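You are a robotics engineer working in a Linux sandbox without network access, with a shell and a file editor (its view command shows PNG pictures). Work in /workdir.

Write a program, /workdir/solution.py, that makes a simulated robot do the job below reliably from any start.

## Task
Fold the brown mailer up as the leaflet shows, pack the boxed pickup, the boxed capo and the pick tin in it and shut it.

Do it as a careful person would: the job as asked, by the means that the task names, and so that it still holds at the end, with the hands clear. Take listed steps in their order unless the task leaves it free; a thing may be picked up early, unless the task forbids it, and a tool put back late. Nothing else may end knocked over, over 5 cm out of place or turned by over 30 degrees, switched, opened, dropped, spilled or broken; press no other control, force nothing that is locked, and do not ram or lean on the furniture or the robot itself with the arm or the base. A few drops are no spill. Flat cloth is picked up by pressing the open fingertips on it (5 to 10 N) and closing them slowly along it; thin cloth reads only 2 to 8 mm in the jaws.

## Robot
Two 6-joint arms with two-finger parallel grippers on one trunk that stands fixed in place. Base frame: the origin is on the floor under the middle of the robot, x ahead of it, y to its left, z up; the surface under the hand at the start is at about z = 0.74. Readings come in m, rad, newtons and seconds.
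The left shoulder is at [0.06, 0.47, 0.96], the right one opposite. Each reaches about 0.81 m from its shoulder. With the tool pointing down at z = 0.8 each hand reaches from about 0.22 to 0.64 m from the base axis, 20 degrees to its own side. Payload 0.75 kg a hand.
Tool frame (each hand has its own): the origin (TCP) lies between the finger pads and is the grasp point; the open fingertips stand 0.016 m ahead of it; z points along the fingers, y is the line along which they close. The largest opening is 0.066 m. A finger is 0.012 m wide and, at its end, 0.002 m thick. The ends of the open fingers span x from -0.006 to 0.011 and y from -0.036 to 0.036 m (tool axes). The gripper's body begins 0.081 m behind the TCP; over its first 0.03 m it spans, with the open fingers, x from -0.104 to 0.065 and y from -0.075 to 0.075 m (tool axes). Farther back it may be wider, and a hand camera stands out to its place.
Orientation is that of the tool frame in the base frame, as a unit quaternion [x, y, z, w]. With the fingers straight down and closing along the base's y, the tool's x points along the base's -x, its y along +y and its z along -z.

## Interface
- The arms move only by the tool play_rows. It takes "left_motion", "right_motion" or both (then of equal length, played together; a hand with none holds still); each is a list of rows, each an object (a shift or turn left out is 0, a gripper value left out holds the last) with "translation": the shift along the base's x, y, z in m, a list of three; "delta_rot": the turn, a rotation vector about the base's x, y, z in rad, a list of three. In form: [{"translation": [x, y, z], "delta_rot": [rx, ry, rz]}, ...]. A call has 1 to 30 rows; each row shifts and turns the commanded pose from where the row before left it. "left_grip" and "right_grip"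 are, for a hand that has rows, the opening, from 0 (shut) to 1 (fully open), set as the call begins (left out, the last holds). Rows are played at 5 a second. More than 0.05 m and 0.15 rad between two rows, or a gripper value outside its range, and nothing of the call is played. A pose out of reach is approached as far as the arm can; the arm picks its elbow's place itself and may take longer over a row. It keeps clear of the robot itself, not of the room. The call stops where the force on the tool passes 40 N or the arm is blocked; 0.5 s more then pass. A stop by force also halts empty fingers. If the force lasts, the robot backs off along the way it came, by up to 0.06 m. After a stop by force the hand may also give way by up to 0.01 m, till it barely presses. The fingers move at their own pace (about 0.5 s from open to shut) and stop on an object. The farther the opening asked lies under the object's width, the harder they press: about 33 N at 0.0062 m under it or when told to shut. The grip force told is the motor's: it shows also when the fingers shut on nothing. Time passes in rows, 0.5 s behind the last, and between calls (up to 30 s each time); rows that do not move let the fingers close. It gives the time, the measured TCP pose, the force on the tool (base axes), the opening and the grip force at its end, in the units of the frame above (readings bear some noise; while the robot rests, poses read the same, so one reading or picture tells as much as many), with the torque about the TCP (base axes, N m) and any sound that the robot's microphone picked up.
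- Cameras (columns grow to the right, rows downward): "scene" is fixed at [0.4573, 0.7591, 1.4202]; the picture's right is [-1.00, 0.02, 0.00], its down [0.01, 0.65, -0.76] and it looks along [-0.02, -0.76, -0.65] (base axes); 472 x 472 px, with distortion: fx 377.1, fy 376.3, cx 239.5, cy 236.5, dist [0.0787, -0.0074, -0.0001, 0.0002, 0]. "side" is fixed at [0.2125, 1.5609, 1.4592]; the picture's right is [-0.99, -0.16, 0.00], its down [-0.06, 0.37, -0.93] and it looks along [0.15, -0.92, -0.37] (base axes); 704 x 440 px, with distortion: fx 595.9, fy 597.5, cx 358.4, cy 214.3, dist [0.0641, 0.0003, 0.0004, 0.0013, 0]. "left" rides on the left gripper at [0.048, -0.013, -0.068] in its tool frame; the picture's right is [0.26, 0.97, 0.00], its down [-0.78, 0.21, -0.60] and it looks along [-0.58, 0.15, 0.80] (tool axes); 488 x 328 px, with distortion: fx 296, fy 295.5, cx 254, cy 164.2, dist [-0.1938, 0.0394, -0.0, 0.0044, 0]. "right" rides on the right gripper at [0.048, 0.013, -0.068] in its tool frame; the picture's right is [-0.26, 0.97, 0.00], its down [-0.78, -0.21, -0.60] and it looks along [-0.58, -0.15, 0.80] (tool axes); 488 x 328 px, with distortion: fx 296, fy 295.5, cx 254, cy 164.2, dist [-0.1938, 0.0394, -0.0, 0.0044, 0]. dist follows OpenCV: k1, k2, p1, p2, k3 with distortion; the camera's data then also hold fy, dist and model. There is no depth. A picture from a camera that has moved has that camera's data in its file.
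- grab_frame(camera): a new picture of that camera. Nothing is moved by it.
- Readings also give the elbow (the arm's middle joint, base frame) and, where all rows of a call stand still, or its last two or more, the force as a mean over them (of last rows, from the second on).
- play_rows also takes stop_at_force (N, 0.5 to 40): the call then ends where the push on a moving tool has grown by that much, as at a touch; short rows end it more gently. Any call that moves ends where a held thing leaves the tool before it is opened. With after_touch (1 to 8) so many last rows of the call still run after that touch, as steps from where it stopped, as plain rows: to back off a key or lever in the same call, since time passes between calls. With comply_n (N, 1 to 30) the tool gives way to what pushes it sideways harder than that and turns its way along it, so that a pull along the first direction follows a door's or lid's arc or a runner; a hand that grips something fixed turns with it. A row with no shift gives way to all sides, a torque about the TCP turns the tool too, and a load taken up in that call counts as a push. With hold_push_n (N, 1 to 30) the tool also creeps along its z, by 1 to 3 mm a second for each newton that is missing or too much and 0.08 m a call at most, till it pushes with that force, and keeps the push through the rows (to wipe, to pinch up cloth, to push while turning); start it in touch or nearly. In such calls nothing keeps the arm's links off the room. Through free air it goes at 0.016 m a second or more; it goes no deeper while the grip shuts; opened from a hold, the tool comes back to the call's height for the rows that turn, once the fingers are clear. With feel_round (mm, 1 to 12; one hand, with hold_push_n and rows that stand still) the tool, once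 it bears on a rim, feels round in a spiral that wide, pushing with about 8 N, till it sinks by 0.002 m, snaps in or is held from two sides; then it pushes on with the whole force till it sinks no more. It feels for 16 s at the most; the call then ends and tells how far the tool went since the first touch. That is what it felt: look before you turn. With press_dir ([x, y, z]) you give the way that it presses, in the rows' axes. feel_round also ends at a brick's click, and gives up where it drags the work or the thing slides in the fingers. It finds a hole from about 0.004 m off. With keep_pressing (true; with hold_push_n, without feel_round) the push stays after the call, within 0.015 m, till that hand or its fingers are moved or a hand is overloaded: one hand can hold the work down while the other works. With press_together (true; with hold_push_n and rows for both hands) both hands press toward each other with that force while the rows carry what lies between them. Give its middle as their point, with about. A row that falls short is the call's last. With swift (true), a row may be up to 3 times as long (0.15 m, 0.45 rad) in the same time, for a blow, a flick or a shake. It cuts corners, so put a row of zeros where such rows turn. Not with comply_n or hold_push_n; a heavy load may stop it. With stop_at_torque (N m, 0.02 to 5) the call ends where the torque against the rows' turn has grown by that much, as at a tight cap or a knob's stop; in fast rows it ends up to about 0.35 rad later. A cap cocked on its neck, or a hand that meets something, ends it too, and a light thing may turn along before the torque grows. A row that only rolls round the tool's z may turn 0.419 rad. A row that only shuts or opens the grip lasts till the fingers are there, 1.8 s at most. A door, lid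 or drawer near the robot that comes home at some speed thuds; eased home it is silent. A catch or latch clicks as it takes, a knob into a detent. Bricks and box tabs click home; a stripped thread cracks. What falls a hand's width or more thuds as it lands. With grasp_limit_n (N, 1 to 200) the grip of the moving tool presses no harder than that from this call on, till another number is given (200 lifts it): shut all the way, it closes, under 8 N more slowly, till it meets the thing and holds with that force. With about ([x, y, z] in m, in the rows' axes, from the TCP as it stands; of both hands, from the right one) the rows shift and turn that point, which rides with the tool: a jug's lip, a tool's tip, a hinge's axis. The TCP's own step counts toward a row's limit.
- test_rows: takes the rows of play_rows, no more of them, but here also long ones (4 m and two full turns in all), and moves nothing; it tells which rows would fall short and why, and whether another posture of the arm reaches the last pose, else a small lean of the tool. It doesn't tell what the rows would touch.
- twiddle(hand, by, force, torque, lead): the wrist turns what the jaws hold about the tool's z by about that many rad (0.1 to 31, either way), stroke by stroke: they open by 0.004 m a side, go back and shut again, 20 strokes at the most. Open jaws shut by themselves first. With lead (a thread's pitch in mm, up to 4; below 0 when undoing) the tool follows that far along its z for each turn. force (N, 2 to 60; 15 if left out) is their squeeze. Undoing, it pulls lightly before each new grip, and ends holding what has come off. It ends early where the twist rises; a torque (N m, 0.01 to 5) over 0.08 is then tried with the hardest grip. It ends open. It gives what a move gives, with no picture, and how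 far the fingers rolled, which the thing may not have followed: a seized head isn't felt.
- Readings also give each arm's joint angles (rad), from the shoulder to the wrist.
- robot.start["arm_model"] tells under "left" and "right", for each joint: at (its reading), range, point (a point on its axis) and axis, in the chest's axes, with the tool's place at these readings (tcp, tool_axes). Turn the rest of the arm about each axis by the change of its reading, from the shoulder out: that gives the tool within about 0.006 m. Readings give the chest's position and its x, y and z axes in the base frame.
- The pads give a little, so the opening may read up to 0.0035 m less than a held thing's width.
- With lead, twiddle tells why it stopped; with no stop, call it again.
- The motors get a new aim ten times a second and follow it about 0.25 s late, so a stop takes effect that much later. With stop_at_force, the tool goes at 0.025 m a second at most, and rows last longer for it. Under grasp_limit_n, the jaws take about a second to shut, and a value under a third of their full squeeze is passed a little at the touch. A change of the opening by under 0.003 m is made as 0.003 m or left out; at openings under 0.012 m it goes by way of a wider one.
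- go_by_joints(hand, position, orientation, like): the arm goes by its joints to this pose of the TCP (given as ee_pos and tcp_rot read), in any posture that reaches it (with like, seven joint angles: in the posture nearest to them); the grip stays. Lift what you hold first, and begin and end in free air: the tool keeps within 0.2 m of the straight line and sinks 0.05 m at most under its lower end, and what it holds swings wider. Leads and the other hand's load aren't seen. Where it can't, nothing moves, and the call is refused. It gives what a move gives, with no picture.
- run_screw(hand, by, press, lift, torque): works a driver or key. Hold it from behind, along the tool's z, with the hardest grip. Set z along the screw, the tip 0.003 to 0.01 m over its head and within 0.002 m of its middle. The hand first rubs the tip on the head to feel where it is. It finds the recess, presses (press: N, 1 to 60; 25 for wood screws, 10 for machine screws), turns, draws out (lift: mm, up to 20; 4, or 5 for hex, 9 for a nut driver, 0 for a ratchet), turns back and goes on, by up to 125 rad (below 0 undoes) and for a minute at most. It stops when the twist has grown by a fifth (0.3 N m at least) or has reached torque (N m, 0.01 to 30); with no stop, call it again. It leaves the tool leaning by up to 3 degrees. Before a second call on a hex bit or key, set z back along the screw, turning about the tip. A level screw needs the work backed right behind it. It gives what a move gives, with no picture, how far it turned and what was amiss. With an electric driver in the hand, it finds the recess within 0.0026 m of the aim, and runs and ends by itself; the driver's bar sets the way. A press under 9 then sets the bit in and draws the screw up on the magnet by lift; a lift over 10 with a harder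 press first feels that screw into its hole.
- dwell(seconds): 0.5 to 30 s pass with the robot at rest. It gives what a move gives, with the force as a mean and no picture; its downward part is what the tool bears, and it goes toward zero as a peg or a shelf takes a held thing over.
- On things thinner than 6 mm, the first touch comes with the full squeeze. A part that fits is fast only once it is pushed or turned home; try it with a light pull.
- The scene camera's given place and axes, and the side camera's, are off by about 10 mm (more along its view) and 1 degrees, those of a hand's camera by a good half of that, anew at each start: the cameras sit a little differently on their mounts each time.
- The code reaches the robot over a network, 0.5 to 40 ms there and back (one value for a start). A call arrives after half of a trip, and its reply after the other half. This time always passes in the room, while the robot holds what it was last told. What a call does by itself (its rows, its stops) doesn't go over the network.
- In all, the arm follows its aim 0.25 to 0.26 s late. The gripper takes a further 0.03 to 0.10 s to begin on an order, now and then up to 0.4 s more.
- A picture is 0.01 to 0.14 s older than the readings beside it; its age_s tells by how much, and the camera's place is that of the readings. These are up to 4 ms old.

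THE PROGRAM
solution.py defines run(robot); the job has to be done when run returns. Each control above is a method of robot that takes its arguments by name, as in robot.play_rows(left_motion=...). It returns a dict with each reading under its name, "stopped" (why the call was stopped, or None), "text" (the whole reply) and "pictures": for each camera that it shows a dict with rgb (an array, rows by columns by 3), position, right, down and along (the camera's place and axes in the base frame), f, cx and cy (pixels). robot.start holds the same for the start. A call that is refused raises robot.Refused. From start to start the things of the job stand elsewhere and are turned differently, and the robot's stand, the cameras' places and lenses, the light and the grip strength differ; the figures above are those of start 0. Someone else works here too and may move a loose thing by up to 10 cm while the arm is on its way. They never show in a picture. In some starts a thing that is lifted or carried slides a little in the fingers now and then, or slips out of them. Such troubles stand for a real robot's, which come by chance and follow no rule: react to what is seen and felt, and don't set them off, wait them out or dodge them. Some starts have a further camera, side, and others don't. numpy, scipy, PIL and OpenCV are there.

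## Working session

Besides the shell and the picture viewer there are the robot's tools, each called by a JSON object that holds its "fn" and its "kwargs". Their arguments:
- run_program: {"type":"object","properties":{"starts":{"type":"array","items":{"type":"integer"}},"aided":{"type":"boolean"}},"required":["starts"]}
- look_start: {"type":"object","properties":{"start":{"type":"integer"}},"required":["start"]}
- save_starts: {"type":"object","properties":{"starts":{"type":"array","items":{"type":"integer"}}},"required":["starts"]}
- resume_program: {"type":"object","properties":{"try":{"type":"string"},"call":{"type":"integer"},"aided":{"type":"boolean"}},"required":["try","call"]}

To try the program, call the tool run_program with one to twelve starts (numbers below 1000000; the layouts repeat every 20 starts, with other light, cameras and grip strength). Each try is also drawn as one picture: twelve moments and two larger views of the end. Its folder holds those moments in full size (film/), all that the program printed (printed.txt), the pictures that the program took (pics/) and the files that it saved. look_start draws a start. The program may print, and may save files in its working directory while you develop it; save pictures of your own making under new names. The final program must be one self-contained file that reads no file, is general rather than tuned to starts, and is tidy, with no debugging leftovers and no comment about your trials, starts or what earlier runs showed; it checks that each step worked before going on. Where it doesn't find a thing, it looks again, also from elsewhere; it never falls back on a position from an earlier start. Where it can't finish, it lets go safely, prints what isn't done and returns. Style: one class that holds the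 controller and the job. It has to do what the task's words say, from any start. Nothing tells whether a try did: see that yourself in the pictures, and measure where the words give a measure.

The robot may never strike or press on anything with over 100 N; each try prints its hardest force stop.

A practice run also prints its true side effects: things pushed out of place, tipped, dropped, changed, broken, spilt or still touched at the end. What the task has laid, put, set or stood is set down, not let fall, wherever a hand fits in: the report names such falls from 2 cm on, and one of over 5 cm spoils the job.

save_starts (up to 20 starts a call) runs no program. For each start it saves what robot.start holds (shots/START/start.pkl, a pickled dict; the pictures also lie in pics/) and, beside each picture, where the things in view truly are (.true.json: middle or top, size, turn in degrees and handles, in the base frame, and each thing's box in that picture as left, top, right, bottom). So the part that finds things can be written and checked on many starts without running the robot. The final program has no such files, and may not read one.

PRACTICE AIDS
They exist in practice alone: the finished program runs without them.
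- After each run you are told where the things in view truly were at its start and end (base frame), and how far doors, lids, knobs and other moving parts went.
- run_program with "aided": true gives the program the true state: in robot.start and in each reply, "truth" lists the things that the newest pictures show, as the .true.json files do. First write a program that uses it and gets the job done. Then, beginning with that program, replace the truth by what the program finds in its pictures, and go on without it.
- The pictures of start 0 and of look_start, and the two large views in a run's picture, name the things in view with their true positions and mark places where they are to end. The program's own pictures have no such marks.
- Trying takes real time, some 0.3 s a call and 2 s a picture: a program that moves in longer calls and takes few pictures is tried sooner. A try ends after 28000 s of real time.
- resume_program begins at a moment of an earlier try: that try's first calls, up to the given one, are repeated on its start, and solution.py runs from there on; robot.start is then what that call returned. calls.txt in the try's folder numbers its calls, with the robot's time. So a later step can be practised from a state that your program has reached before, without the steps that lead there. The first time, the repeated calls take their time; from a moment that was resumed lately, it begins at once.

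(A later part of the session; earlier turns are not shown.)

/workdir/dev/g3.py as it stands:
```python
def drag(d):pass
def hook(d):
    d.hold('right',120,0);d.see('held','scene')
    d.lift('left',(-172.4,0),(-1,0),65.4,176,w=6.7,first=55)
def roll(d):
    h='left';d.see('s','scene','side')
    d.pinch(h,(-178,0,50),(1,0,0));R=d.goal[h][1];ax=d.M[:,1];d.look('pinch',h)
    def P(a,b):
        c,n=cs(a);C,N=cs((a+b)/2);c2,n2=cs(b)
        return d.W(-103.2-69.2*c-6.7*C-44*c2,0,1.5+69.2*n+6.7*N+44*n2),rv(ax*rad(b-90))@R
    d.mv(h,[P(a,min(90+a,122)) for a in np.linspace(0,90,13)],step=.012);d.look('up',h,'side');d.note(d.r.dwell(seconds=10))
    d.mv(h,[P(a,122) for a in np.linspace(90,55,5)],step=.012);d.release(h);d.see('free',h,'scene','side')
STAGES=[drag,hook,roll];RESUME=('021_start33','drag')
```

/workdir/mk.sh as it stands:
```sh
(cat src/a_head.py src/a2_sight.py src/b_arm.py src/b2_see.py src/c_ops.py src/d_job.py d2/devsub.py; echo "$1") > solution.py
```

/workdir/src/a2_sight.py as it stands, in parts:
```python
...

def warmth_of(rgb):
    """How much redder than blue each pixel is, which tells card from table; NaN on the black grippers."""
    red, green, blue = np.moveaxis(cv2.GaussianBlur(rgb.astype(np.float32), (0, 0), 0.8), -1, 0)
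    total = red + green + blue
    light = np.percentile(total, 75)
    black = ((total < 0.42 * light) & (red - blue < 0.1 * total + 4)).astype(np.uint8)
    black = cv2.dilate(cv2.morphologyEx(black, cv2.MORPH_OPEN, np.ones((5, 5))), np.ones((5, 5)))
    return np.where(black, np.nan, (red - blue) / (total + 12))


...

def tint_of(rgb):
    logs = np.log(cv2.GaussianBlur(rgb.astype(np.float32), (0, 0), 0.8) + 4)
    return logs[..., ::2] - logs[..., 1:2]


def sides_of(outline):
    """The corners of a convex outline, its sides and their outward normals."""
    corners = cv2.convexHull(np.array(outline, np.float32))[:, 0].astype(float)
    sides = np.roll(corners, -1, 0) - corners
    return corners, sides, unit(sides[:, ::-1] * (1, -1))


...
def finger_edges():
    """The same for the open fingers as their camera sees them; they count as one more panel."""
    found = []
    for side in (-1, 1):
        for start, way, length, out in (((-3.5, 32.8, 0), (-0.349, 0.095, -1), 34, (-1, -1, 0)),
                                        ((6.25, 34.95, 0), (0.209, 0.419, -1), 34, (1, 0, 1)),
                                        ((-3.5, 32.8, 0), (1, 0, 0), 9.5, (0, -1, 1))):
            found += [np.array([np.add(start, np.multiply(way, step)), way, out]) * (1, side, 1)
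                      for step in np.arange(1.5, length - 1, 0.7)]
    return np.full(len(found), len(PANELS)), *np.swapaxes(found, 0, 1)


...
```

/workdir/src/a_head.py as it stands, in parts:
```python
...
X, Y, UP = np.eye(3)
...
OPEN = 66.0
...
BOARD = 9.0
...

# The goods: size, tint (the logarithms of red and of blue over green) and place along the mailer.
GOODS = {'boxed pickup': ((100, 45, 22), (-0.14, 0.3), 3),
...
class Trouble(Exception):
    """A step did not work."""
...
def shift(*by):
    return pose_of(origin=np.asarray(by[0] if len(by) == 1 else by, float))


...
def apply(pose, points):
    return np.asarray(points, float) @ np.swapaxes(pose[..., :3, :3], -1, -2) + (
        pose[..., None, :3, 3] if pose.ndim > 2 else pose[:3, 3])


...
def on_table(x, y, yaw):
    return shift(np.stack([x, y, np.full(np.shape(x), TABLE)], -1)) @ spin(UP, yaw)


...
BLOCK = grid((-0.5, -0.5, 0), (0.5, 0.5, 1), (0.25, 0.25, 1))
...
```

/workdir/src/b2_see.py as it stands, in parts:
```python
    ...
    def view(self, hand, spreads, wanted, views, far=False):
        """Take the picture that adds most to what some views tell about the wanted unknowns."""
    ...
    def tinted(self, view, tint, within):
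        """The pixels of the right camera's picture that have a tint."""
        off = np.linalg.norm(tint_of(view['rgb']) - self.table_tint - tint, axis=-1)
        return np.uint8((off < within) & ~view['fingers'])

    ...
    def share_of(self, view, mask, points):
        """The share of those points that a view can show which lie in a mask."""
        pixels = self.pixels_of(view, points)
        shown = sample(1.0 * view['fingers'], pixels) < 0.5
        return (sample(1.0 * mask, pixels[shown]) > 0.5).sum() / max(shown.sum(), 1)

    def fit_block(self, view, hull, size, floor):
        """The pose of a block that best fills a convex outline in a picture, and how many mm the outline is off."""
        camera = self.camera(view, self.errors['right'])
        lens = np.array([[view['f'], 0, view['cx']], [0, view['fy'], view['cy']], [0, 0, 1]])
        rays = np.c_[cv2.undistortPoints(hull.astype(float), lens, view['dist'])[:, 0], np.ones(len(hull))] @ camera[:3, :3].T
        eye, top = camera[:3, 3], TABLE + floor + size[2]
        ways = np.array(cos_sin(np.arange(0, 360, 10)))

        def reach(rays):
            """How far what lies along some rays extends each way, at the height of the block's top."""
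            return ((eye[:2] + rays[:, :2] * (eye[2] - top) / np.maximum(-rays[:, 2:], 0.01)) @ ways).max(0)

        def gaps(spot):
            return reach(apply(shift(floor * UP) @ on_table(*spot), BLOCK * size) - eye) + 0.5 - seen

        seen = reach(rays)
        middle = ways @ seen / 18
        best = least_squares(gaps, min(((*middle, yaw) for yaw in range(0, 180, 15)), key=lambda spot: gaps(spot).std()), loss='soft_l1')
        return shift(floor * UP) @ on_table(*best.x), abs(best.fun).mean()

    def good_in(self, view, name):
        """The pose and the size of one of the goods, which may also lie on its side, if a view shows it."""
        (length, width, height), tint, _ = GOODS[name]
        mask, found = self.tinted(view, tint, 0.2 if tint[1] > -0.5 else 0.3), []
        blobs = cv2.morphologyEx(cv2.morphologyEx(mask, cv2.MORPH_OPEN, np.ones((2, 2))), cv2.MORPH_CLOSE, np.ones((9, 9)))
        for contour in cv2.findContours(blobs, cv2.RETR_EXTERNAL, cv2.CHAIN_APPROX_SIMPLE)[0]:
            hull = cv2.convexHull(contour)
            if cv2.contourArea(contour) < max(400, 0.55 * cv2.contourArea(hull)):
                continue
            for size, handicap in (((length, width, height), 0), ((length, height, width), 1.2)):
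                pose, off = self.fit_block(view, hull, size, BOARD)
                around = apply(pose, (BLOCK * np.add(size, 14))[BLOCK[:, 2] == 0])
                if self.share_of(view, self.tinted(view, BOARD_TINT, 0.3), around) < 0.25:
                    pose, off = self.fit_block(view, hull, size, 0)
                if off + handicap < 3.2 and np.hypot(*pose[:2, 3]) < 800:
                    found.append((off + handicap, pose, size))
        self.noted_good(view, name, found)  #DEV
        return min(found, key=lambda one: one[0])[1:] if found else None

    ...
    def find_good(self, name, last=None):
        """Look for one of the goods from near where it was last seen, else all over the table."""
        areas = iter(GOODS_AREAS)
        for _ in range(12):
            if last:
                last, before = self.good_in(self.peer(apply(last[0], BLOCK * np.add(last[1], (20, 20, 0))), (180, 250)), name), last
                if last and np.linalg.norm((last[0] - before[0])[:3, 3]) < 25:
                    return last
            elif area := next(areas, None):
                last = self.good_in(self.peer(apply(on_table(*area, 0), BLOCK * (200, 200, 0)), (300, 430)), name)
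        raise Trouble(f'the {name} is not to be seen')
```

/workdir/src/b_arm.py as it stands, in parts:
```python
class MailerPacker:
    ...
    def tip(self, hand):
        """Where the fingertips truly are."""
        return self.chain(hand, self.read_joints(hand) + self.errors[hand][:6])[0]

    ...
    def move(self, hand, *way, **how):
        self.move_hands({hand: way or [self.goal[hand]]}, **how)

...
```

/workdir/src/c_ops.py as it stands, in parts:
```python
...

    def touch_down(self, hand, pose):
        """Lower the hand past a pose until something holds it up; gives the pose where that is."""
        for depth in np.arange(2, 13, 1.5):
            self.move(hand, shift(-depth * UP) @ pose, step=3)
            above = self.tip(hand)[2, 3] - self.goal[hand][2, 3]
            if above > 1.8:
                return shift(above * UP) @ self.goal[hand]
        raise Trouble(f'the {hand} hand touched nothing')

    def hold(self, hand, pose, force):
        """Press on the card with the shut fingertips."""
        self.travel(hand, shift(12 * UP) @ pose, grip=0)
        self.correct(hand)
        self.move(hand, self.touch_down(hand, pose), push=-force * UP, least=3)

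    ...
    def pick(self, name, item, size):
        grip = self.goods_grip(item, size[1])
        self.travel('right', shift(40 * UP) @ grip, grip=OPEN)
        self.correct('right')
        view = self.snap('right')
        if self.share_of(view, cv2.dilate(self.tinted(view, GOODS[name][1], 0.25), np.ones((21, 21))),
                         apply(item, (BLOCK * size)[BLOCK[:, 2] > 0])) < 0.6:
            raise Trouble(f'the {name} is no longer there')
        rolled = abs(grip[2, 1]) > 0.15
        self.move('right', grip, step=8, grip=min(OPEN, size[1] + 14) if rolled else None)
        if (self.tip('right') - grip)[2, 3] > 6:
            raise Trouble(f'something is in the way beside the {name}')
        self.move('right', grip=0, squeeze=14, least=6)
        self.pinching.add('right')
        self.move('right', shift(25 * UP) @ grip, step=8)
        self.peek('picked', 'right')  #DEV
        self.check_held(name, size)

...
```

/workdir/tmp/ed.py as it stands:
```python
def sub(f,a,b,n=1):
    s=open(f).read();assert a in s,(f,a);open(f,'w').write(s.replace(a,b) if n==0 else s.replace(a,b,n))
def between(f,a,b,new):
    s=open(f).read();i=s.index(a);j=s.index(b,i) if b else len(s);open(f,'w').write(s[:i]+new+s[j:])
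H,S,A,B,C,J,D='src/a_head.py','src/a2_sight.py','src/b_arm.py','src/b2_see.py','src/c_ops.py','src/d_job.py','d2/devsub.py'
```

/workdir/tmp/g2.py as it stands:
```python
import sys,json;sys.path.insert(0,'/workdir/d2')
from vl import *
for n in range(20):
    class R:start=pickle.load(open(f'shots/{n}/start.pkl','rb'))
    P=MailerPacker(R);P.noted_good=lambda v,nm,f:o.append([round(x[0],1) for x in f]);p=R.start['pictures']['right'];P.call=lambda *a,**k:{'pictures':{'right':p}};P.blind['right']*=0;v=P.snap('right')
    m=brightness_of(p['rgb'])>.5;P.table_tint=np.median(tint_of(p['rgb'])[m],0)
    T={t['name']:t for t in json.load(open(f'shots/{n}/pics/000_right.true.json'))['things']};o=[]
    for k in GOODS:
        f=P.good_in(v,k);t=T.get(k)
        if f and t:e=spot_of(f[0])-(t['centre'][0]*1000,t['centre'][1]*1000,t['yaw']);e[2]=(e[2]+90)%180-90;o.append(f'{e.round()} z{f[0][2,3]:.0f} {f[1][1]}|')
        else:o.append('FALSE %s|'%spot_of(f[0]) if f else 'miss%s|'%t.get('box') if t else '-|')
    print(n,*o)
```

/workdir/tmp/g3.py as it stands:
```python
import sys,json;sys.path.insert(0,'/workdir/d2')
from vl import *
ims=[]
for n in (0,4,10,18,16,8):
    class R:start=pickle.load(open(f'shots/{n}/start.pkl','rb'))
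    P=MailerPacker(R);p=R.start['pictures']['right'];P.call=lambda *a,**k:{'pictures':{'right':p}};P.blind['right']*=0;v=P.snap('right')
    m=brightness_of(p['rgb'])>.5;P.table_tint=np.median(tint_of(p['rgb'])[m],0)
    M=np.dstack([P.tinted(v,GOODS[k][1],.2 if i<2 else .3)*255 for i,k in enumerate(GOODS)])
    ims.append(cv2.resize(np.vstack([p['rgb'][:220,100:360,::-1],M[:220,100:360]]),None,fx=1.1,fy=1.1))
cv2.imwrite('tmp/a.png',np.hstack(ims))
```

View /workdir/tmp/a.png

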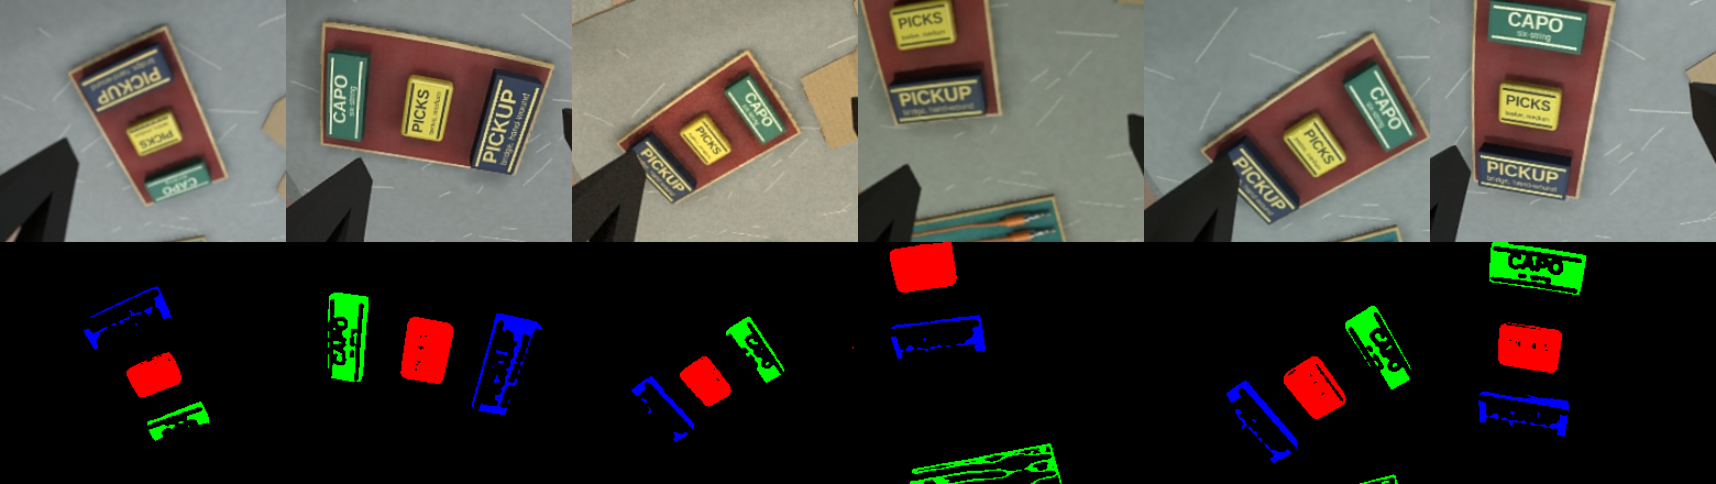

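```bash
cd /workdir && python3 - <<'E'
exec(open('tmp/ed.py').read())
sub(S,"""def tint_of(rgb):
    logs = np.log(cv2.GaussianBlur(rgb.astype(np.float32), (0, 0), 0.8) + 4)
""","""def tint_of(rgb):
    \"\"\"Each pixel's colour apart from its brightness, with light print taken out.\"\"\"
    logs = np.log(cv2.morphologyEx(cv2.GaussianBlur(rgb.astype(np.float32), (0, 0), 0.6), cv2.MORPH_OPEN, disc(9)) + 4)
""")
sub(S,"def warmth_of(","""def disc(size):
    return cv2.getStructuringElement(cv2.MORPH_ELLIPSE, (size, size))


def warmth_of(""")
sub(B,"""            return reach(apply(shift(floor * UP) @ on_table(*spot), BLOCK * size) - eye) + 0.5 - seen
""","""            gaps = reach(apply(shift(floor * UP) @ on_table(*spot), BLOCK * size) - eye) - seen
            return gaps - np.clip(gaps.mean(), -2, 4)
""")
sub(B,"cv2.morphologyEx(cv2.morphologyEx(mask, cv2.MORPH_OPEN, np.ones((2, 2))), cv2.MORPH_CLOSE, np.ones((9, 9)))","cv2.morphologyEx(cv2.morphologyEx(mask, cv2.MORPH_OPEN, disc(3)), cv2.MORPH_CLOSE, disc(11))")
E
sed -i 's/round(x\[0\],1)/round(float(x[0]),1)/' tmp/g2.py; python3 tmp/g2.py; python3 tmp/g3.py
```

```text
0 [] miss[170, 38, 258, 105]| [2.3, 3.0] [12. -6.  1.] z749 36| [1.1] [11. -6. -2.] z749 42|
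1 [] missNone| [0.7] [-6. -2.  1.] z749 36| [] miss[280, -37, 358, -7]|
2 [] miss[349, 138, 390, 186]| [1.1] [-9.  3.  1.] z740 36| [1.5] [-15.   2.   3.] z749 42|
3 [] miss[46, -28, 126, 14]| [0.6] [ -0. -28.  -3.] z749 36| [1.1] [ -3. -25.  -7.] z749 42|
4 [] miss[267, 62, 336, 159]| [0.6] [ 12. -10.   0.] z749 36| [0.9] [ 11. -11.   1.] z749 42|
5 [2.9] [-15.  -2.   4.] z749 45| [] miss[138, 109, 209, 164]| [0.9, 2.9] [-17.  -4.   1.] z749 42|
6 [] missNone| [0.5, 3.0] [  0. -17.  -0.] z749 36| [] miss[246, -37, 323, 6]|
7 [2.4] [ 5.  8. -5.] z749 45| [1.7, 2.8] [12.  3. -1.] z749 36| [0.8] [ 7.  6. -3.] z749 42|
8 [2.1, 2.9] [ 8.  0. -2.] z749 45| [0.7] [ 4.  3. -1.] z749 36| [0.9, 3.1] [7. 2. 1.] z749 42|
9 [] missNone| [] missNone| [] missNone|
10 [] miss[148, 118, 214, 186]| [1.4] [14. -3.  1.] z749 36| [0.8] [16. -4.  0.] z749 42|
11 [] miss[77, 89, 132, 155]| [1.6] [-3. -5. -1.] z749 36| [3.1] [ 3. -0.  3.] z749 42|
12 [] miss[243, -37, 305, -10]| [] miss[73, -33, 167, 67]| [] miss[147, -36, 217, 13]|
13 [] miss[273, -37, 337, -17]| [1.3, 2.6] [6. 9. 2.] z749 36| [1.1] [ 6.  9. -2.] z749 42|
14 [] miss[273, -37, 390, 48]| [] missNone| [] missNone|
15 [] miss[142, -37, 234, 37]| [1.2, 3.1] [-13.  25.  -4.] z749 36| [0.6] [-15.  27.  -4.] z749 42|
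16 [] miss[162, 122, 242, 204]| [0.8] [13.  6.  7.] z749 36| [0.6] [22.  9.  5.] z749 42|
17 [] miss[239, 42, 330, 107]| [] miss[203, -37, 243, -23]| [2.2] [ 11. -11.  -0.] z749 42|
18 [] miss[124, 62, 219, 113]| [] missNone| [0.7] [ -2. -17.  -2.] z749 42|
19 [] miss[157, -37, 277, -13]| [1.0, 2.2] [ -2. -10.  -1.] z749 36| [0.6] [-1. -7. -2.] z749 42|
```

View /workdir/tmp/a.png

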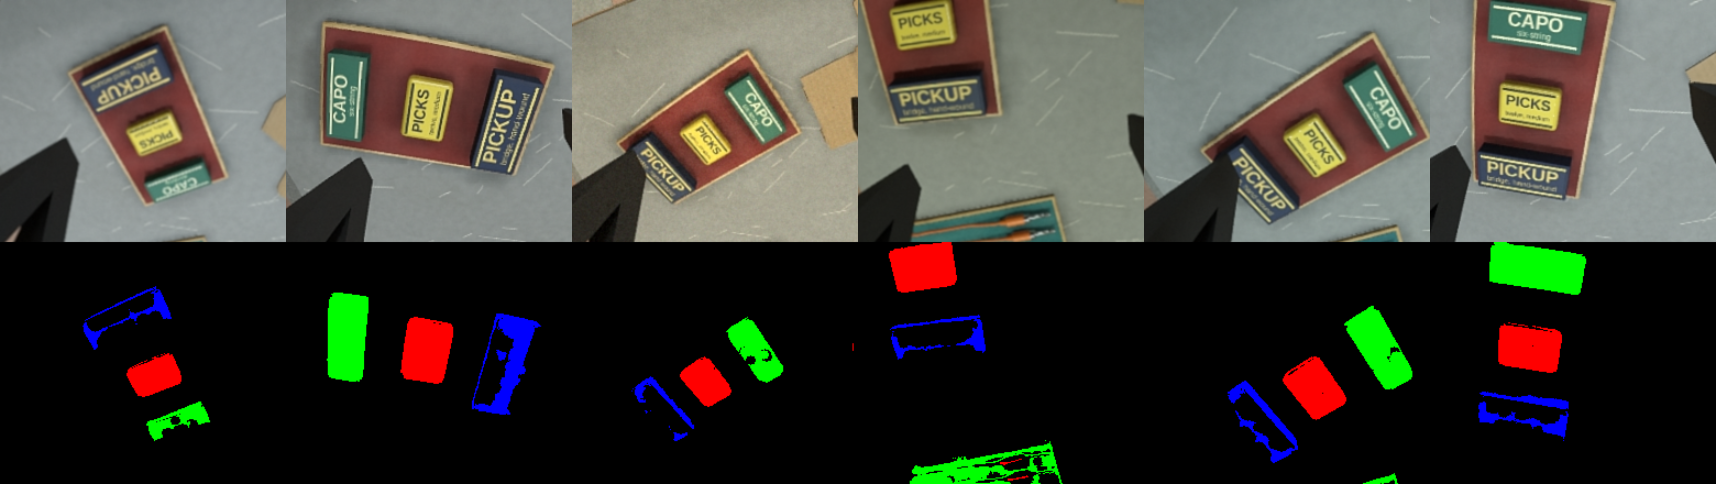

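```bash
cd /workdir && python3 - <<'E'
exec(open('tmp/ed.py').read())
between(B,"        mask, found = self.tinted(view, tint","            for size, handicap",'''        found = []
        for hull in hulls_of(self.tinted(view, tint, within)):
''')
sub(B,"(length, width, height), tint, _ = GOODS[name]","(length, width, height), (tint, within), _ = GOODS[name]")
sub(B,"def good_in(self, view, name):","def good_in(self, view, name, tolerance):")
sub(B,"off + handicap < 3.2","off + handicap < tolerance")
sub(B,"(180, 250)), name)","(180, 250)), name, 3.2)")
sub(B,"(300, 430)), name)","(300, 430)), name, 6)")
sub(B,"self.tinted(view, BOARD_TINT, 0.3)","self.tinted(view, *BOARD_TINT)")
sub(C,"GOODS[name][1], 0.25)","*GOODS[name][1])")
sub(J,"GOODS[name][1], 0.25)","*GOODS[name][1])")
between(H,"# The goods: size","GOODS_AREAS",'''# The goods: size, tint (the logarithms of red and of blue over green, and their spread) and place along the mailer.
GOODS = {'boxed pickup': ((100, 45, 22), ((-0.12, 0.34), 0.24), 3),
         'boxed capo': ((85, 36, 18), ((-0.46, -0.15), 0.2), 53.5),
         'pick tin': ((60, 42, 16), ((0.1, -0.78), 0.3), -50.5)}
BOARD_TINT = (0.67, -0.03), 0.3
''')
sub(S,"def sides_of(",'''def hulls_of(mask):
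    """The convex outlines of a mask's patches, alone and together with their neighbours."""
    for gap in (5, 25):
        count, groups = cv2.connectedComponents(cv2.dilate(mask, disc(gap)))
        for group in range(1, count):
            pixels = cv2.findNonZero(np.uint8(groups == group) * mask)
            hull = cv2.convexHull(pixels)
            if max(400, len(pixels) * 0.8) < cv2.contourArea(hull) < len(pixels) * 7:
                yield hull


def sides_of(''')
sub(S,"max(400, len(pixels) * 0.8) <","400 <")
sub(B,"return np.uint8((off < within) & ~view['fingers'])","return cv2.morphologyEx(np.uint8((off < within) & ~view['fingers']), cv2.MORPH_OPEN, np.ones((2, 2)))")
E
sed -i 's/good_in(v,k)/good_in(v,k,6)/; s/o.append(\[round(float(x\[0\]),1) for x in f\])/o.append("%d:%.1f"%(len(f),min([x[0] for x in f]+[9])))/' tmp/g2.py; python3 tmp/g2.py
```

```text
0 4:1.5 [11. -5. -0.] z740 45| 4:2.0 [14. -5.  1.] z749 36| 4:1.0 [13. -5. -2.] z749 42|
1 0:9.0 missNone| 4:0.6 [-5. -2.  1.] z749 36| 0:9.0 miss[280, -37, 358, -7]|
2 0:9.0 miss[349, 138, 390, 186]| 4:1.3 [-7.  3.  1.] z740 36| 4:1.5 [-13.   3.   3.] z749 42|
3 0:9.0 miss[46, -28, 126, 14]| 4:0.8 [  1. -27.  -4.] z749 36| 4:1.0 [ -2. -24.  -4.] z749 42|
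4 4:0.8 [ 11. -12.  -0.] z749 45| 4:0.5 [14. -9.  0.] z749 36| 2:0.8 [ 13. -10.   1.] z749 42|
5 4:2.3 [-13.  -3.   5.] z749 45| 4:3.8 [-16.   1.  -0.] z749 36| 4:1.0 [-16.  -3.   2.] z749 42|
6 0:9.0 missNone| 4:0.6 [  1. -16.  -0.] z749 36| 0:9.0 miss[246, -37, 323, 6]|
7 4:2.1 [ 7.  9. -3.] z749 45| 2:1.6 [14.  4. -1.] z749 36| 4:0.7 [ 9.  7. -3.] z749 42|
8 4:1.6 [10.  1. -1.] z749 45| 4:0.6 [ 5.  4. -1.] z749 36| 4:0.7 [8. 3. 0.] z749 42|
9 0:9.0 missNone| 2:4.1 [205. -36. -68.] z740 36| 0:9.0 missNone|
10 4:3.2 [18. -1.  1.] z749 45| 4:1.4 [16. -2.  1.] z749 36| 4:1.1 [18. -3.  0.] z749 42|
11 0:9.0 miss[77, 89, 132, 155]| 4:1.3 [-2. -5. -0.] z749 36| 4:2.9 [4. 0. 3.] z749 42|
12 0:9.0 miss[243, -37, 305, -10]| 4:3.6 [-9. 14.  0.] z749 36| 0:9.0 miss[147, -36, 217, 13]|
13 0:9.0 miss[273, -37, 337, -17]| 4:1.2 [ 8. 10.  2.] z749 36| 4:0.9 [ 8. 10. -2.] z749 42|
14 0:9.0 miss[273, -37, 390, 48]| 0:9.0 missNone| 0:9.0 missNone|
15 0:9.0 miss[142, -37, 234, 37]| 4:1.2 [-11.  26.  -4.] z749 36| 4:0.8 [-13.  28.  -4.] z749 42|
16 4:2.7 [33. 14.  3.] z749 45| 5:0.9 [14.  7.  7.] z749 36| 4:0.7 [24. 10.  5.] z749 42|
17 4:1.6 [ 9. -5.  3.] z749 45| 0:9.0 miss[203, -37, 243, -23]| 4:1.9 [ 12. -10.  -0.] z749 42|
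18 4:1.5 [ -2. -15.  -1.] z749 45| 0:9.0 missNone| 4:0.4 [ -1. -16.  -2.] z749 42|
19 0:9.0 miss[157, -37, 277, -13]| 6:1.0 [-1. -9. -1.] z749 36| 4:0.5 [ 0. -6. -2.] z749 42|
```

```bash
cd /workdir && python3 - <<'E'
exec(open('tmp/ed.py').read())
sub(B,"cv2.morphologyEx(np.uint8((off < within) & ~view['fingers']), cv2.MORPH_OPEN, np.ones((2, 2)))","cv2.medianBlur(np.uint8((off < within) & ~view['fingers']), 3)")
sub(B,"def fit_block(self, view, hull, size, floor):","def fit_block(self, view, hull, size):")
sub(B,"TABLE + floor + size[2]","TABLE + BOARD + size[2]")
sub(B,"shift(floor * UP)","shift(BOARD * UP)",0)
between(B,"        found = []\n        for hull in","        self.noted_good",'''        mask, found = self.tinted(view, tint, within), []
        for hull in hulls_of(mask):
            for size, handicap in (((length, width, height), 0), ((length, height, width), 1.2)):
                pose, off = self.fit_block(view, hull, size)
                around = apply(pose, (BLOCK * np.add(size, (44, 44, 0)))[(BLOCK[:, 2] > 0) & (abs(BLOCK[:, :2]).max(1) > 0.4)])
                if off + handicap < tolerance and np.hypot(*pose[:2, 3]) < 800 and self.share_of(view, mask, around) < 0.2:
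                    found.append((off + handicap, pose, size))
''')
sub(H,"BOARD_TINT = (0.67, -0.03), 0.3\n","")
sub(C,"def touch_down(self, hand, pose):","def touch_down(self, hand, pose, within=13):")
sub(C,"np.arange(2, 13, 1.5)","np.arange(2, within, 1.5)")
sub(C,"""        self.move('right', grip, step=8, grip=min(OPEN, size[1] + 14) if rolled else None)
        if (self.tip('right') - grip)[2, 3] > 6:
            raise Trouble(f'something is in the way beside the {name}')
""","""        self.move('right', grip, step=8, grip=min(OPEN, size[1] + 12) if rolled else None)
        low = self.touch_down('right', shift(-3 * UP) @ grip, 20)
        if (low - grip)[2, 3] > 4:
            raise Trouble(f'something is in the way beside the {name}')
        self.move('right', shift((0 if rolled else 4.5) * UP) @ low)
""")
sub(C,"self.move(hand, self.touch_down(hand, pose), push","self.move(hand, self.touch_down(hand, shift(2 * UP) @ pose, 20), push")
E
python3 tmp/g2.py | cut -c1-130 | sed -n '1p;3p;10p;17p'; sh mk.sh
```

```text
0 4:2.0 [ 7. -4. -0.] z749 45| 4:2.3 [12. -6.  1.] z749 36| 4:1.1 [11. -6. -2.] z749 42|
2 0:9.0 miss[349, 138, 390, 186]| 4:1.8 [-13.   2.   1.] z749 36| 4:1.5 [-15.   2.   3.] z749 42|
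9 0:9.0 missNone| 2:3.8 [198. -41. -68.] z749 36| 0:9.0 missNone|
16 4:2.9 [31. 13.  4.] z749 45| 4:0.8 [13.  6.  7.] z749 36| 4:0.7 [22.  9.  5.] z749 42|
```

{"fn": "run_program", "kwargs": {"starts": [133,104,109,107], "aided": true}}

```text
start 133: the program ran to its end; ended at 1133 s after 677 calls; force stops 0; side effects: none; picture: runs/065_start133/film.png
truly, at the start (base frame, m): brown mailer middle [0.318, 0.037, 0.741], turned -68.0 degrees; boxed pickup middle [0.357, -0.29, 0.76], turned -87.0 degrees; brown mailer inside top [0.321, 0.038, 0.743], turned -68.0 degrees; boxed capo middle [0.511, -0.283, 0.758], turned -87.0 degrees; pick tin middle [0.434, -0.286, 0.757], turned -87.0 degrees; brown mailer front wall middle [0.229, 0.001, 0.741], turned to 0.0 degrees (shut 90.0, open 0.0); brown mailer right front ear middle [0.277, -0.117, 0.741], turned to -0.0 degrees (shut 90.0, open 0.0); brown mailer right outer wall middle [0.369, -0.091, 0.741], turned to 0.0 degrees (shut 90.0, open 0.0); brown mailer back wall middle [0.407, 0.073, 0.741], turned to -0.0 degrees (shut 90.0, open 0.0); red goods board middle [0.432, -0.286, 0.744], turned -87.0 degrees; brown mailer right wall top middle [0.383, -0.126, 0.741], turned to 0.0 degrees (shut 90.0, open 0.0); brown mailer left front ear middle [0.182, 0.12, 0.741], turned to -0.0 degrees (shut 90.0, open 0.0); brown mailer right back ear middle [0.453, -0.046, 0.741], turned to 0.0 degrees (shut 90.0, open 0.0); brown mailer left outer wall middle [0.266, 0.165, 0.741], turned to 0.0 degrees (shut 90.0, open 0.0); brown mailer right inner wall middle [0.397, -0.161, 0.741], turned to 0.0 degrees (shut 90.0, open 0.0); brown mailer left back ear middle [0.358, 0.191,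 0.741], turned to 0.0 degrees (shut 90.0, open 0.0)
truly, at the end (base frame, m): brown mailer middle [0.386, 0.156, 0.766], turned -48.0 degrees; boxed pickup middle [0.357, -0.29, 0.76], turned -87.0 degrees; brown mailer inside top [0.389, 0.159, 0.766], turned -48.0 degrees; boxed capo middle [0.511, -0.283, 0.758], turned -87.0 degrees; pick tin middle [0.434, -0.286, 0.757], turned -87.0 degrees; brown mailer left outer wall middle [0.293, 0.258, 0.766], turned to -0.1 degrees (shut 90.0, open 0.0); brown mailer left back ear middle [0.384, 0.29, 0.77], turned to 89.1 degrees (shut 90.0, open 0.0); brown mailer left inner wall middle [0.285, 0.291, 0.804], turned to 8.4 degrees (shut 90.0, open 0.0); brown mailer left wall top middle [0.271, 0.285, 0.77], turned to 90.0 degrees (shut 90.0, open 0.0); brown mailer left front ear middle [0.259, 0.214, 0.824], turned to -6.7 degrees (shut 90.0, open 0.0); brown mailer back wall middle [0.453, 0.217, 0.742], turned to 24.5 degrees (shut 90.0, open 0.0); brown mailer front wall middle [0.347, 0.121, 0.824], turned to 74.6 degrees (shut 90.0, open 0.0); brown mailer left lid wing middle [0.444, 0.368, 0.744], turned to 1.0 degrees (shut 90.0, open 0.0); brown mailer lid middle [0.523, 0.281, 0.743], turned to -1.2 degrees (shut 90.0, open 0.0); brown mailer right back ear middle [0.518, 0.143, 0.77], turned to 92.3 degrees (shut 90.0, open 0.0); brown mailer right front ear middle [0.436, 0.063, 0.819], turned to 83.8 degrees (shut 90.0, open 0.0)
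truly, parts that move: brown mailer front wall turns from 90 (shut) to 0 (open) degrees: 0 at the start, 0 to 146.1 on the way, 74.6 at the end; brown mailer right front ear turns from 90 (shut) to 0 (open) degrees: -0 at the start, -26.7 to 141.9 on the way, 83.8 at the end; brown mailer right outer wall turns from 90 (shut) to 0 (open) degrees: 0 at the start, -0.2 to 41.8 on the way, 19.9 at the end; brown mailer back wall turns from 90 (shut) to 0 (open) degrees: -0 at the start, -1 to 64.8 on the way, 24.5 at the end; brown mailer right wall top turns from 90 (shut) to 0 (open) degrees: 0 at the start, -0.1 to 156.8 on the way, 84.9 at the end; brown mailer left front ear turns from 90 (shut) to 0 (open) degrees: -0 at the start, -26.7 to -0 on the way, -6.7 at the end; brown mailer right back ear turns from 90 (shut) to 0 (open) degrees: 0 at the start, 0 to 154.1 on the way, 92.3 at the end; brown mailer left outer wall turns from 90 (shut) to 0 (open) degrees: 0 at the start, -0.1 to 12.3 on the way, -0.1 at the end
TROUBLE 6 549 the mailer is not to be seen ['right_front_ear', 'bring', 'look']
TROUBLE 7 652 the right outer panel stands at 20 degrees ['right_side', 'side_wall', 'expect']
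TROUBLE 7 674 the left hand missed the card ['right_side', 'hold_ear', 'pinch']
last done: folding the right front ear

start 104: the program ran to its end; ended at 750 s after 522 calls; force stops 1, the hardest at 40 N; side effects: none; picture: runs/065_start104/film.png
truly, at the start (base frame, m): brown mailer middle [0.401, 0.32, 0.741], turned -100.0 degrees; boxed pickup middle [0.428, -0.061, 0.76], turned 154.0 degrees; brown mailer inside top [0.405, 0.32, 0.743], turned -100.0 degrees; boxed capo middle [0.361, -0.2, 0.758], turned 154.0 degrees; pick tin middle [0.395, -0.13, 0.757], turned 154.0 degrees; brown mailer left outer wall middle [0.426, 0.456, 0.741], turned to 0.0 degrees (shut 90.0, open 0.0); red goods board middle [0.396, -0.129, 0.744], turned 154.0 degrees; brown mailer back wall middle [0.496, 0.303, 0.741], turned to -0.0 degrees (shut 90.0, open 0.0); brown mailer front wall middle [0.307, 0.337, 0.741], turned to 0.0 degrees (shut 90.0, open 0.0); brown mailer left back ear middle [0.517, 0.429, 0.741], turned to 0.0 degrees (shut 90.0, open 0.0); brown mailer left wall top middle [0.433, 0.493, 0.741], turned to 0.0 degrees (shut 90.0, open 0.0); brown mailer left front ear middle [0.331, 0.463, 0.741], turned to -0.0 degrees (shut 90.0, open 0.0); brown mailer right inner wall middle [0.363, 0.111, 0.741], turned to 0.0 degrees (shut 90.0, open 0.0); brown mailer left inner wall middle [0.439, 0.53, 0.741], turned to 0.0 degrees (shut 90.0, open 0.0); brown mailer right outer wall middle [0.377, 0.185, 0.741], turned to 0.0 degrees (shut 90.0, open 0.0); brown mailer lid middle [0.589, 0.286, 0.741], turned to -0.0 degrees (shut 90.0, open 0.0)
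truly, at the end (base frame, m): brown mailer middle [0.303, 0.156, 0.742], turned -94.0 degrees; boxed pickup middle [0.431, -0.061, 0.76], turned 153.0 degrees; brown mailer inside top [0.307, 0.155, 0.743], turned -94.0 degrees; boxed capo middle [0.362, -0.199, 0.758], turned 154.0 degrees; pick tin middle [0.396, -0.13, 0.757], turned 154.0 degrees; brown mailer left inner wall middle [0.317, 0.368, 0.742], turned to -0.3 degrees (shut 90.0, open 0.0); brown mailer left wall top middle [0.315, 0.331, 0.742], turned to 0.2 degrees (shut 90.0, open 0.0); brown mailer right back ear middle [0.39, 0.05, 0.769], turned to 92.2 degrees (shut 90.0, open 0.0); brown mailer left outer wall middle [0.312, 0.293, 0.742], turned to 0.1 degrees (shut 90.0, open 0.0); brown mailer right outer wall middle [0.293, 0.018, 0.742], turned to 0.0 degrees (shut 90.0, open 0.0); brown mailer back wall middle [0.399, 0.149, 0.742], turned to -0.0 degrees (shut 90.0, open 0.0); brown mailer front wall middle [0.207, 0.162, 0.741], turned to -0.0 degrees (shut 90.0, open 0.0); brown mailer right front ear middle [0.199, 0.035, 0.742], turned to 0.0 degrees (shut 90.0, open 0.0); brown mailer right wall top middle [0.29, -0.02, 0.742], turned to -0.0 degrees (shut 90.0, open 0.0); brown mailer left front ear middle [0.217, 0.289, 0.742], turned to 0.0 degrees (shut 90.0, open 0.0); brown mailer left back ear middle [0.404, 0.247, 0.769], turned to 93.9 degrees (shut 90.0, open 0.0)
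truly, parts that move: brown mailer left outer wall turns from 90 (shut) to 0 (open) degrees: 0 at the start, 0 to 4.6 on the way, 0.1 at the end; brown mailer back wall turns from 90 (shut) to 0 (open) degrees: -0 at the start, -0 to -0 on the way, -0 at the end; brown mailer front wall turns from 90 (shut) to 0 (open) degrees: 0 at the start, 0 to 0 on the way, -0 at the end; brown mailer left back ear turns from 90 (shut) to 0 (open) degrees: 0 at the start, 0 to 157.4 on the way, 93.9 at the end; brown mailer left wall top turns from 90 (shut) to 0 (open) degrees: 0 at the start, -0.6 to 13.9 on the way, 0.2 at the end; brown mailer left front ear turns from 90 (shut) to 0 (open) degrees: -0 at the start, -0 to -0 on the way, 0 at the end; brown mailer right inner wall turns from 90 (shut) to 0 (open) degrees: 0 at the start, 0 to 0.1 on the way, 0 at the end; brown mailer left inner wall turns from 90 (shut) to 0 (open) degrees: 0 at the start, -0.6 to 13.8 on the way, -0.3 at the end
TROUBLE 3 391 the arm was stopped: stopped in row 1 (left hand): the force on the tool passed its limit at 40 N (the readings are from after the stop); the commanded pose is now the measured one ['left_hook', 'fold_up', 'fold_flat']
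TROUBLE 3 519 the edge did not come up ['left_hook', 'fold_up', 'fold_flat']
last done: folding the right back ear

start 109: the program ran to its end; ended at 395 s after 277 calls; force stops 0; side effects: none; picture: runs/065_start109/film.png
truly, at the start (base frame, m): brown mailer middle [0.283, 0.055, 0.741], turned -123.0 degrees; boxed pickup middle [0.256, -0.338, 0.76], turned -35.0 degrees; brown mailer inside top [0.286, 0.053, 0.743], turned -123.0 degrees; boxed capo middle [0.344, -0.212, 0.758], turned -35.0 degrees; pick tin middle [0.3, -0.275, 0.757], turned -35.0 degrees; brown mailer back wall middle [0.364, 0.003, 0.741], turned to -0.0 degrees (shut 90.0, open 0.0); brown mailer right outer wall middle [0.208, -0.061, 0.741], turned to 0.0 degrees (shut 90.0, open 0.0); brown mailer right back ear middle [0.293, -0.103, 0.741], turned to 0.0 degrees (shut 90.0, open 0.0); brown mailer front wall middle [0.203, 0.107, 0.741], turned to 0.0 degrees (shut 90.0, open 0.0); brown mailer right wall top middle [0.187, -0.092, 0.741], turned to 0.0 degrees (shut 90.0, open 0.0); brown mailer right front ear middle [0.134, 0.0, 0.741], turned to -0.0 degrees (shut 90.0, open 0.0); brown mailer lid middle [0.443, -0.048, 0.741], turned to -0.0 degrees (shut 90.0, open 0.0); brown mailer right inner wall middle [0.167, -0.124, 0.741], turned to 0.0 degrees (shut 90.0, open 0.0); brown mailer right lid wing middle [0.379, -0.148, 0.741], turned to 0.0 degrees (shut 90.0, open 0.0); brown mailer left back ear middle [0.432, 0.111, 0.741], turned to 0.0 degrees (shut 90.0, open 0.0); brown mailer left outer wall middle [0.358, 0.171, 0.741], turned to 0.0 degrees (shut 90.0, open 0.0)
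truly, at the end (base frame, m): brown mailer middle [0.292, 0.187, 0.742], turned -126.0 degrees; boxed pickup middle [0.256, -0.338, 0.76], turned -35.0 degrees; brown mailer inside top [0.295, 0.184, 0.743], turned -126.0 degrees; boxed capo middle [0.344, -0.212, 0.758], turned -35.0 degrees; pick tin middle [0.3, -0.275, 0.757], turned -35.0 degrees; red goods board middle [0.299, -0.277, 0.744], turned -35.0 degrees; brown mailer back wall middle [0.37, 0.13, 0.742], turned to -0.0 degrees (shut 90.0, open 0.0); brown mailer front wall middle [0.214, 0.243, 0.742], turned to 0.0 degrees (shut 90.0, open 0.0); brown mailer left outer wall middle [0.372, 0.299, 0.742], turned to 0.0 degrees (shut 90.0, open 0.0); brown mailer left back ear middle [0.443, 0.235, 0.742], turned to 0.0 degrees (shut 90.0, open 0.0); brown mailer right outer wall middle [0.211, 0.075, 0.742], turned to 0.0 degrees (shut 90.0, open 0.0); brown mailer left front ear middle [0.289, 0.346, 0.742], turned to 0.0 degrees (shut 90.0, open 0.0); brown mailer right back ear middle [0.294, 0.028, 0.742], turned to 0.0 degrees (shut 90.0, open 0.0); brown mailer left wall top middle [0.395, 0.329, 0.742], turned to -0.0 degrees (shut 90.0, open 0.0); brown mailer right front ear middle [0.14, 0.139, 0.742], turned to 0.0 degrees (shut 90.0, open 0.0); brown mailer lid middle [0.446, 0.075, 0.742], turned to 0.0 degrees (shut 90.0, open 0.0)
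truly, parts that move: brown mailer back wall turns from 90 (shut) to 0 (open) degrees: -0 at the start, -0 to -0 on the way, -0 at the end; brown mailer right outer wall turns from 90 (shut) to 0 (open) degrees: 0 at the start, 0 to 0 on the way, 0 at the end; brown mailer right back ear turns from 90 (shut) to 0 (open) degrees: 0 at the start, 0 to 0 on the way, 0 at the end; brown mailer front wall turns from 90 (shut) to 0 (open) degrees: 0 at the start, 0 to 0 on the way, 0 at the end; brown mailer right wall top turns from 90 (shut) to 0 (open) degrees: 0 at the start, 0 to 0 on the way, 0 at the end; brown mailer right front ear turns from 90 (shut) to 0 (open) degrees: -0 at the start, -0 to -0 on the way, 0 at the end; brown mailer lid turns from 90 (shut) to 0 (open) degrees: -0 at the start, -0 to -0 on the way, 0 at the end; brown mailer right inner wall turns from 90 (shut) to 0 (open) degrees: 0 at the start, 0 to 0 on the way, 0 at the end
TROUBLE 0 130 the blank does not slide ['survey', 'lay_out']
TROUBLE 0 274 the blank does not slide ['survey', 'lay_out']
last done:

start 107: the program ran to its end; ended at 586 s after 397 calls; force stops 1, the hardest at 40 N; side effects: none; picture: runs/065_start107/film.png
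truly, at the start (base frame, m): brown mailer middle [0.291, 0.181, 0.741], turned -77.0 degrees; boxed pickup middle [0.328, -0.203, 0.76], turned -51.0 degrees; brown mailer inside top [0.295, 0.182, 0.743], turned -77.0 degrees; boxed capo middle [0.449, -0.107, 0.758], turned -51.0 degrees; pick tin middle [0.389, -0.155, 0.757], turned -51.0 degrees; brown mailer back wall middle [0.384, 0.203, 0.741], turned to -0.0 degrees (shut 90.0, open 0.0); brown mailer lid middle [0.476, 0.224, 0.741], turned to -0.0 degrees (shut 90.0, open 0.0); red goods board middle [0.387, -0.156, 0.744], turned -51.0 degrees; brown mailer left back ear middle [0.354, 0.326, 0.741], turned to 0.0 degrees (shut 90.0, open 0.0); brown mailer left lid wing middle [0.449, 0.339, 0.741], turned to 0.0 degrees (shut 90.0, open 0.0); brown mailer right inner wall middle [0.34, -0.027, 0.741], turned to 0.0 degrees (shut 90.0, open 0.0); brown mailer right back ear middle [0.412, 0.078, 0.741], turned to 0.0 degrees (shut 90.0, open 0.0); brown mailer left outer wall middle [0.259, 0.315, 0.741], turned to 0.0 degrees (shut 90.0, open 0.0); brown mailer right lid wing middle [0.504, 0.11, 0.741], turned to 0.0 degrees (shut 90.0, open 0.0); brown mailer right wall top middle [0.331, 0.009, 0.741], turned to 0.0 degrees (shut 90.0, open 0.0); brown mailer tuck flap middle [0.564, 0.245, 0.741], turned to -0.0 degrees (shut 90.0, open 0.0)
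truly, at the end (base frame, m): brown mailer middle [0.304, 0.206, 0.742], turned -94.0 degrees; boxed pickup middle [0.328, -0.203, 0.76], turned -51.0 degrees; brown mailer inside top [0.308, 0.205, 0.743], turned -94.0 degrees; boxed capo middle [0.449, -0.107, 0.758], turned -51.0 degrees; pick tin middle [0.389, -0.155, 0.757], turned -51.0 degrees; brown mailer back wall middle [0.4, 0.2, 0.742], turned to -0.0 degrees (shut 90.0, open 0.0); brown mailer right back ear middle [0.39, 0.072, 0.742], turned to 1.0 degrees (shut 90.0, open 0.0); brown mailer left back ear middle [0.404, 0.299, 0.769], turned to 90.7 degrees (shut 90.0, open 0.0); brown mailer right wall top middle [0.293, 0.03, 0.742], turned to -0.0 degrees (shut 90.0, open 0.0); brown mailer right outer wall middle [0.295, 0.068, 0.742], turned to 0.0 degrees (shut 90.0, open 0.0); brown mailer lid middle [0.494, 0.194, 0.742], turned to 0.0 degrees (shut 90.0, open 0.0); brown mailer right lid wing middle [0.487, 0.076, 0.742], turned to 0.0 degrees (shut 90.0, open 0.0); brown mailer right inner wall middle [0.29, -0.007, 0.742], turned to 0.0 degrees (shut 90.0, open 0.0); brown mailer left lid wing middle [0.502, 0.311, 0.742], turned to 0.1 degrees (shut 90.0, open 0.0); brown mailer left outer wall middle [0.312, 0.343, 0.742], turned to 0.0 degrees (shut 90.0, open 0.0); brown mailer left wall top middle [0.315, 0.381, 0.742], turned to 0.0 degrees (shut 90.0, open 0.0)
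truly, parts that move: brown mailer back wall turns from 90 (shut) to 0 (open) degrees: -0 at the start, -0.1 to -0 on the way, -0 at the end; brown mailer lid turns from 90 (shut) to 0 (open) degrees: -0 at the start, -0 to 0.1 on the way, 0 at the end; brown mailer left back ear turns from 90 (shut) to 0 (open) degrees: 0 at the start, 0 to 154.4 on the way, 90.7 at the end; brown mailer left lid wing turns from 90 (shut) to 0 (open) degrees: 0 at the start, 0 to 0.1 on the way, 0.1 at the end; brown mailer right inner wall turns from 90 (shut) to 0 (open) degrees: 0 at the start, 0 to 0.1 on the way, 0 at the end; brown mailer right back ear turns from 90 (shut) to 0 (open) degrees: 0 at the start, 0 to 2 on the way, 1 at the end; brown mailer left outer wall turns from 90 (shut) to 0 (open) degrees: 0 at the start, 0 to 0 on the way, 0 at the end; brown mailer right lid wing turns from 90 (shut) to 0 (open) degrees: 0 at the start, 0 to 0 on the way, 0 at the end
TROUBLE 2 245 the arm was stopped: stopped in row 5 (right hand): the force on the tool passed its limit at 40 N (the readings are from after the stop); the commanded pose is now the measured one ['right_back_ear', 'fold_up', 'fold_flat']
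TROUBLE 2 394 the edge did not come up ['right_back_ear', 'fold_up', 'fold_flat']
last done: folding the left back ear
```

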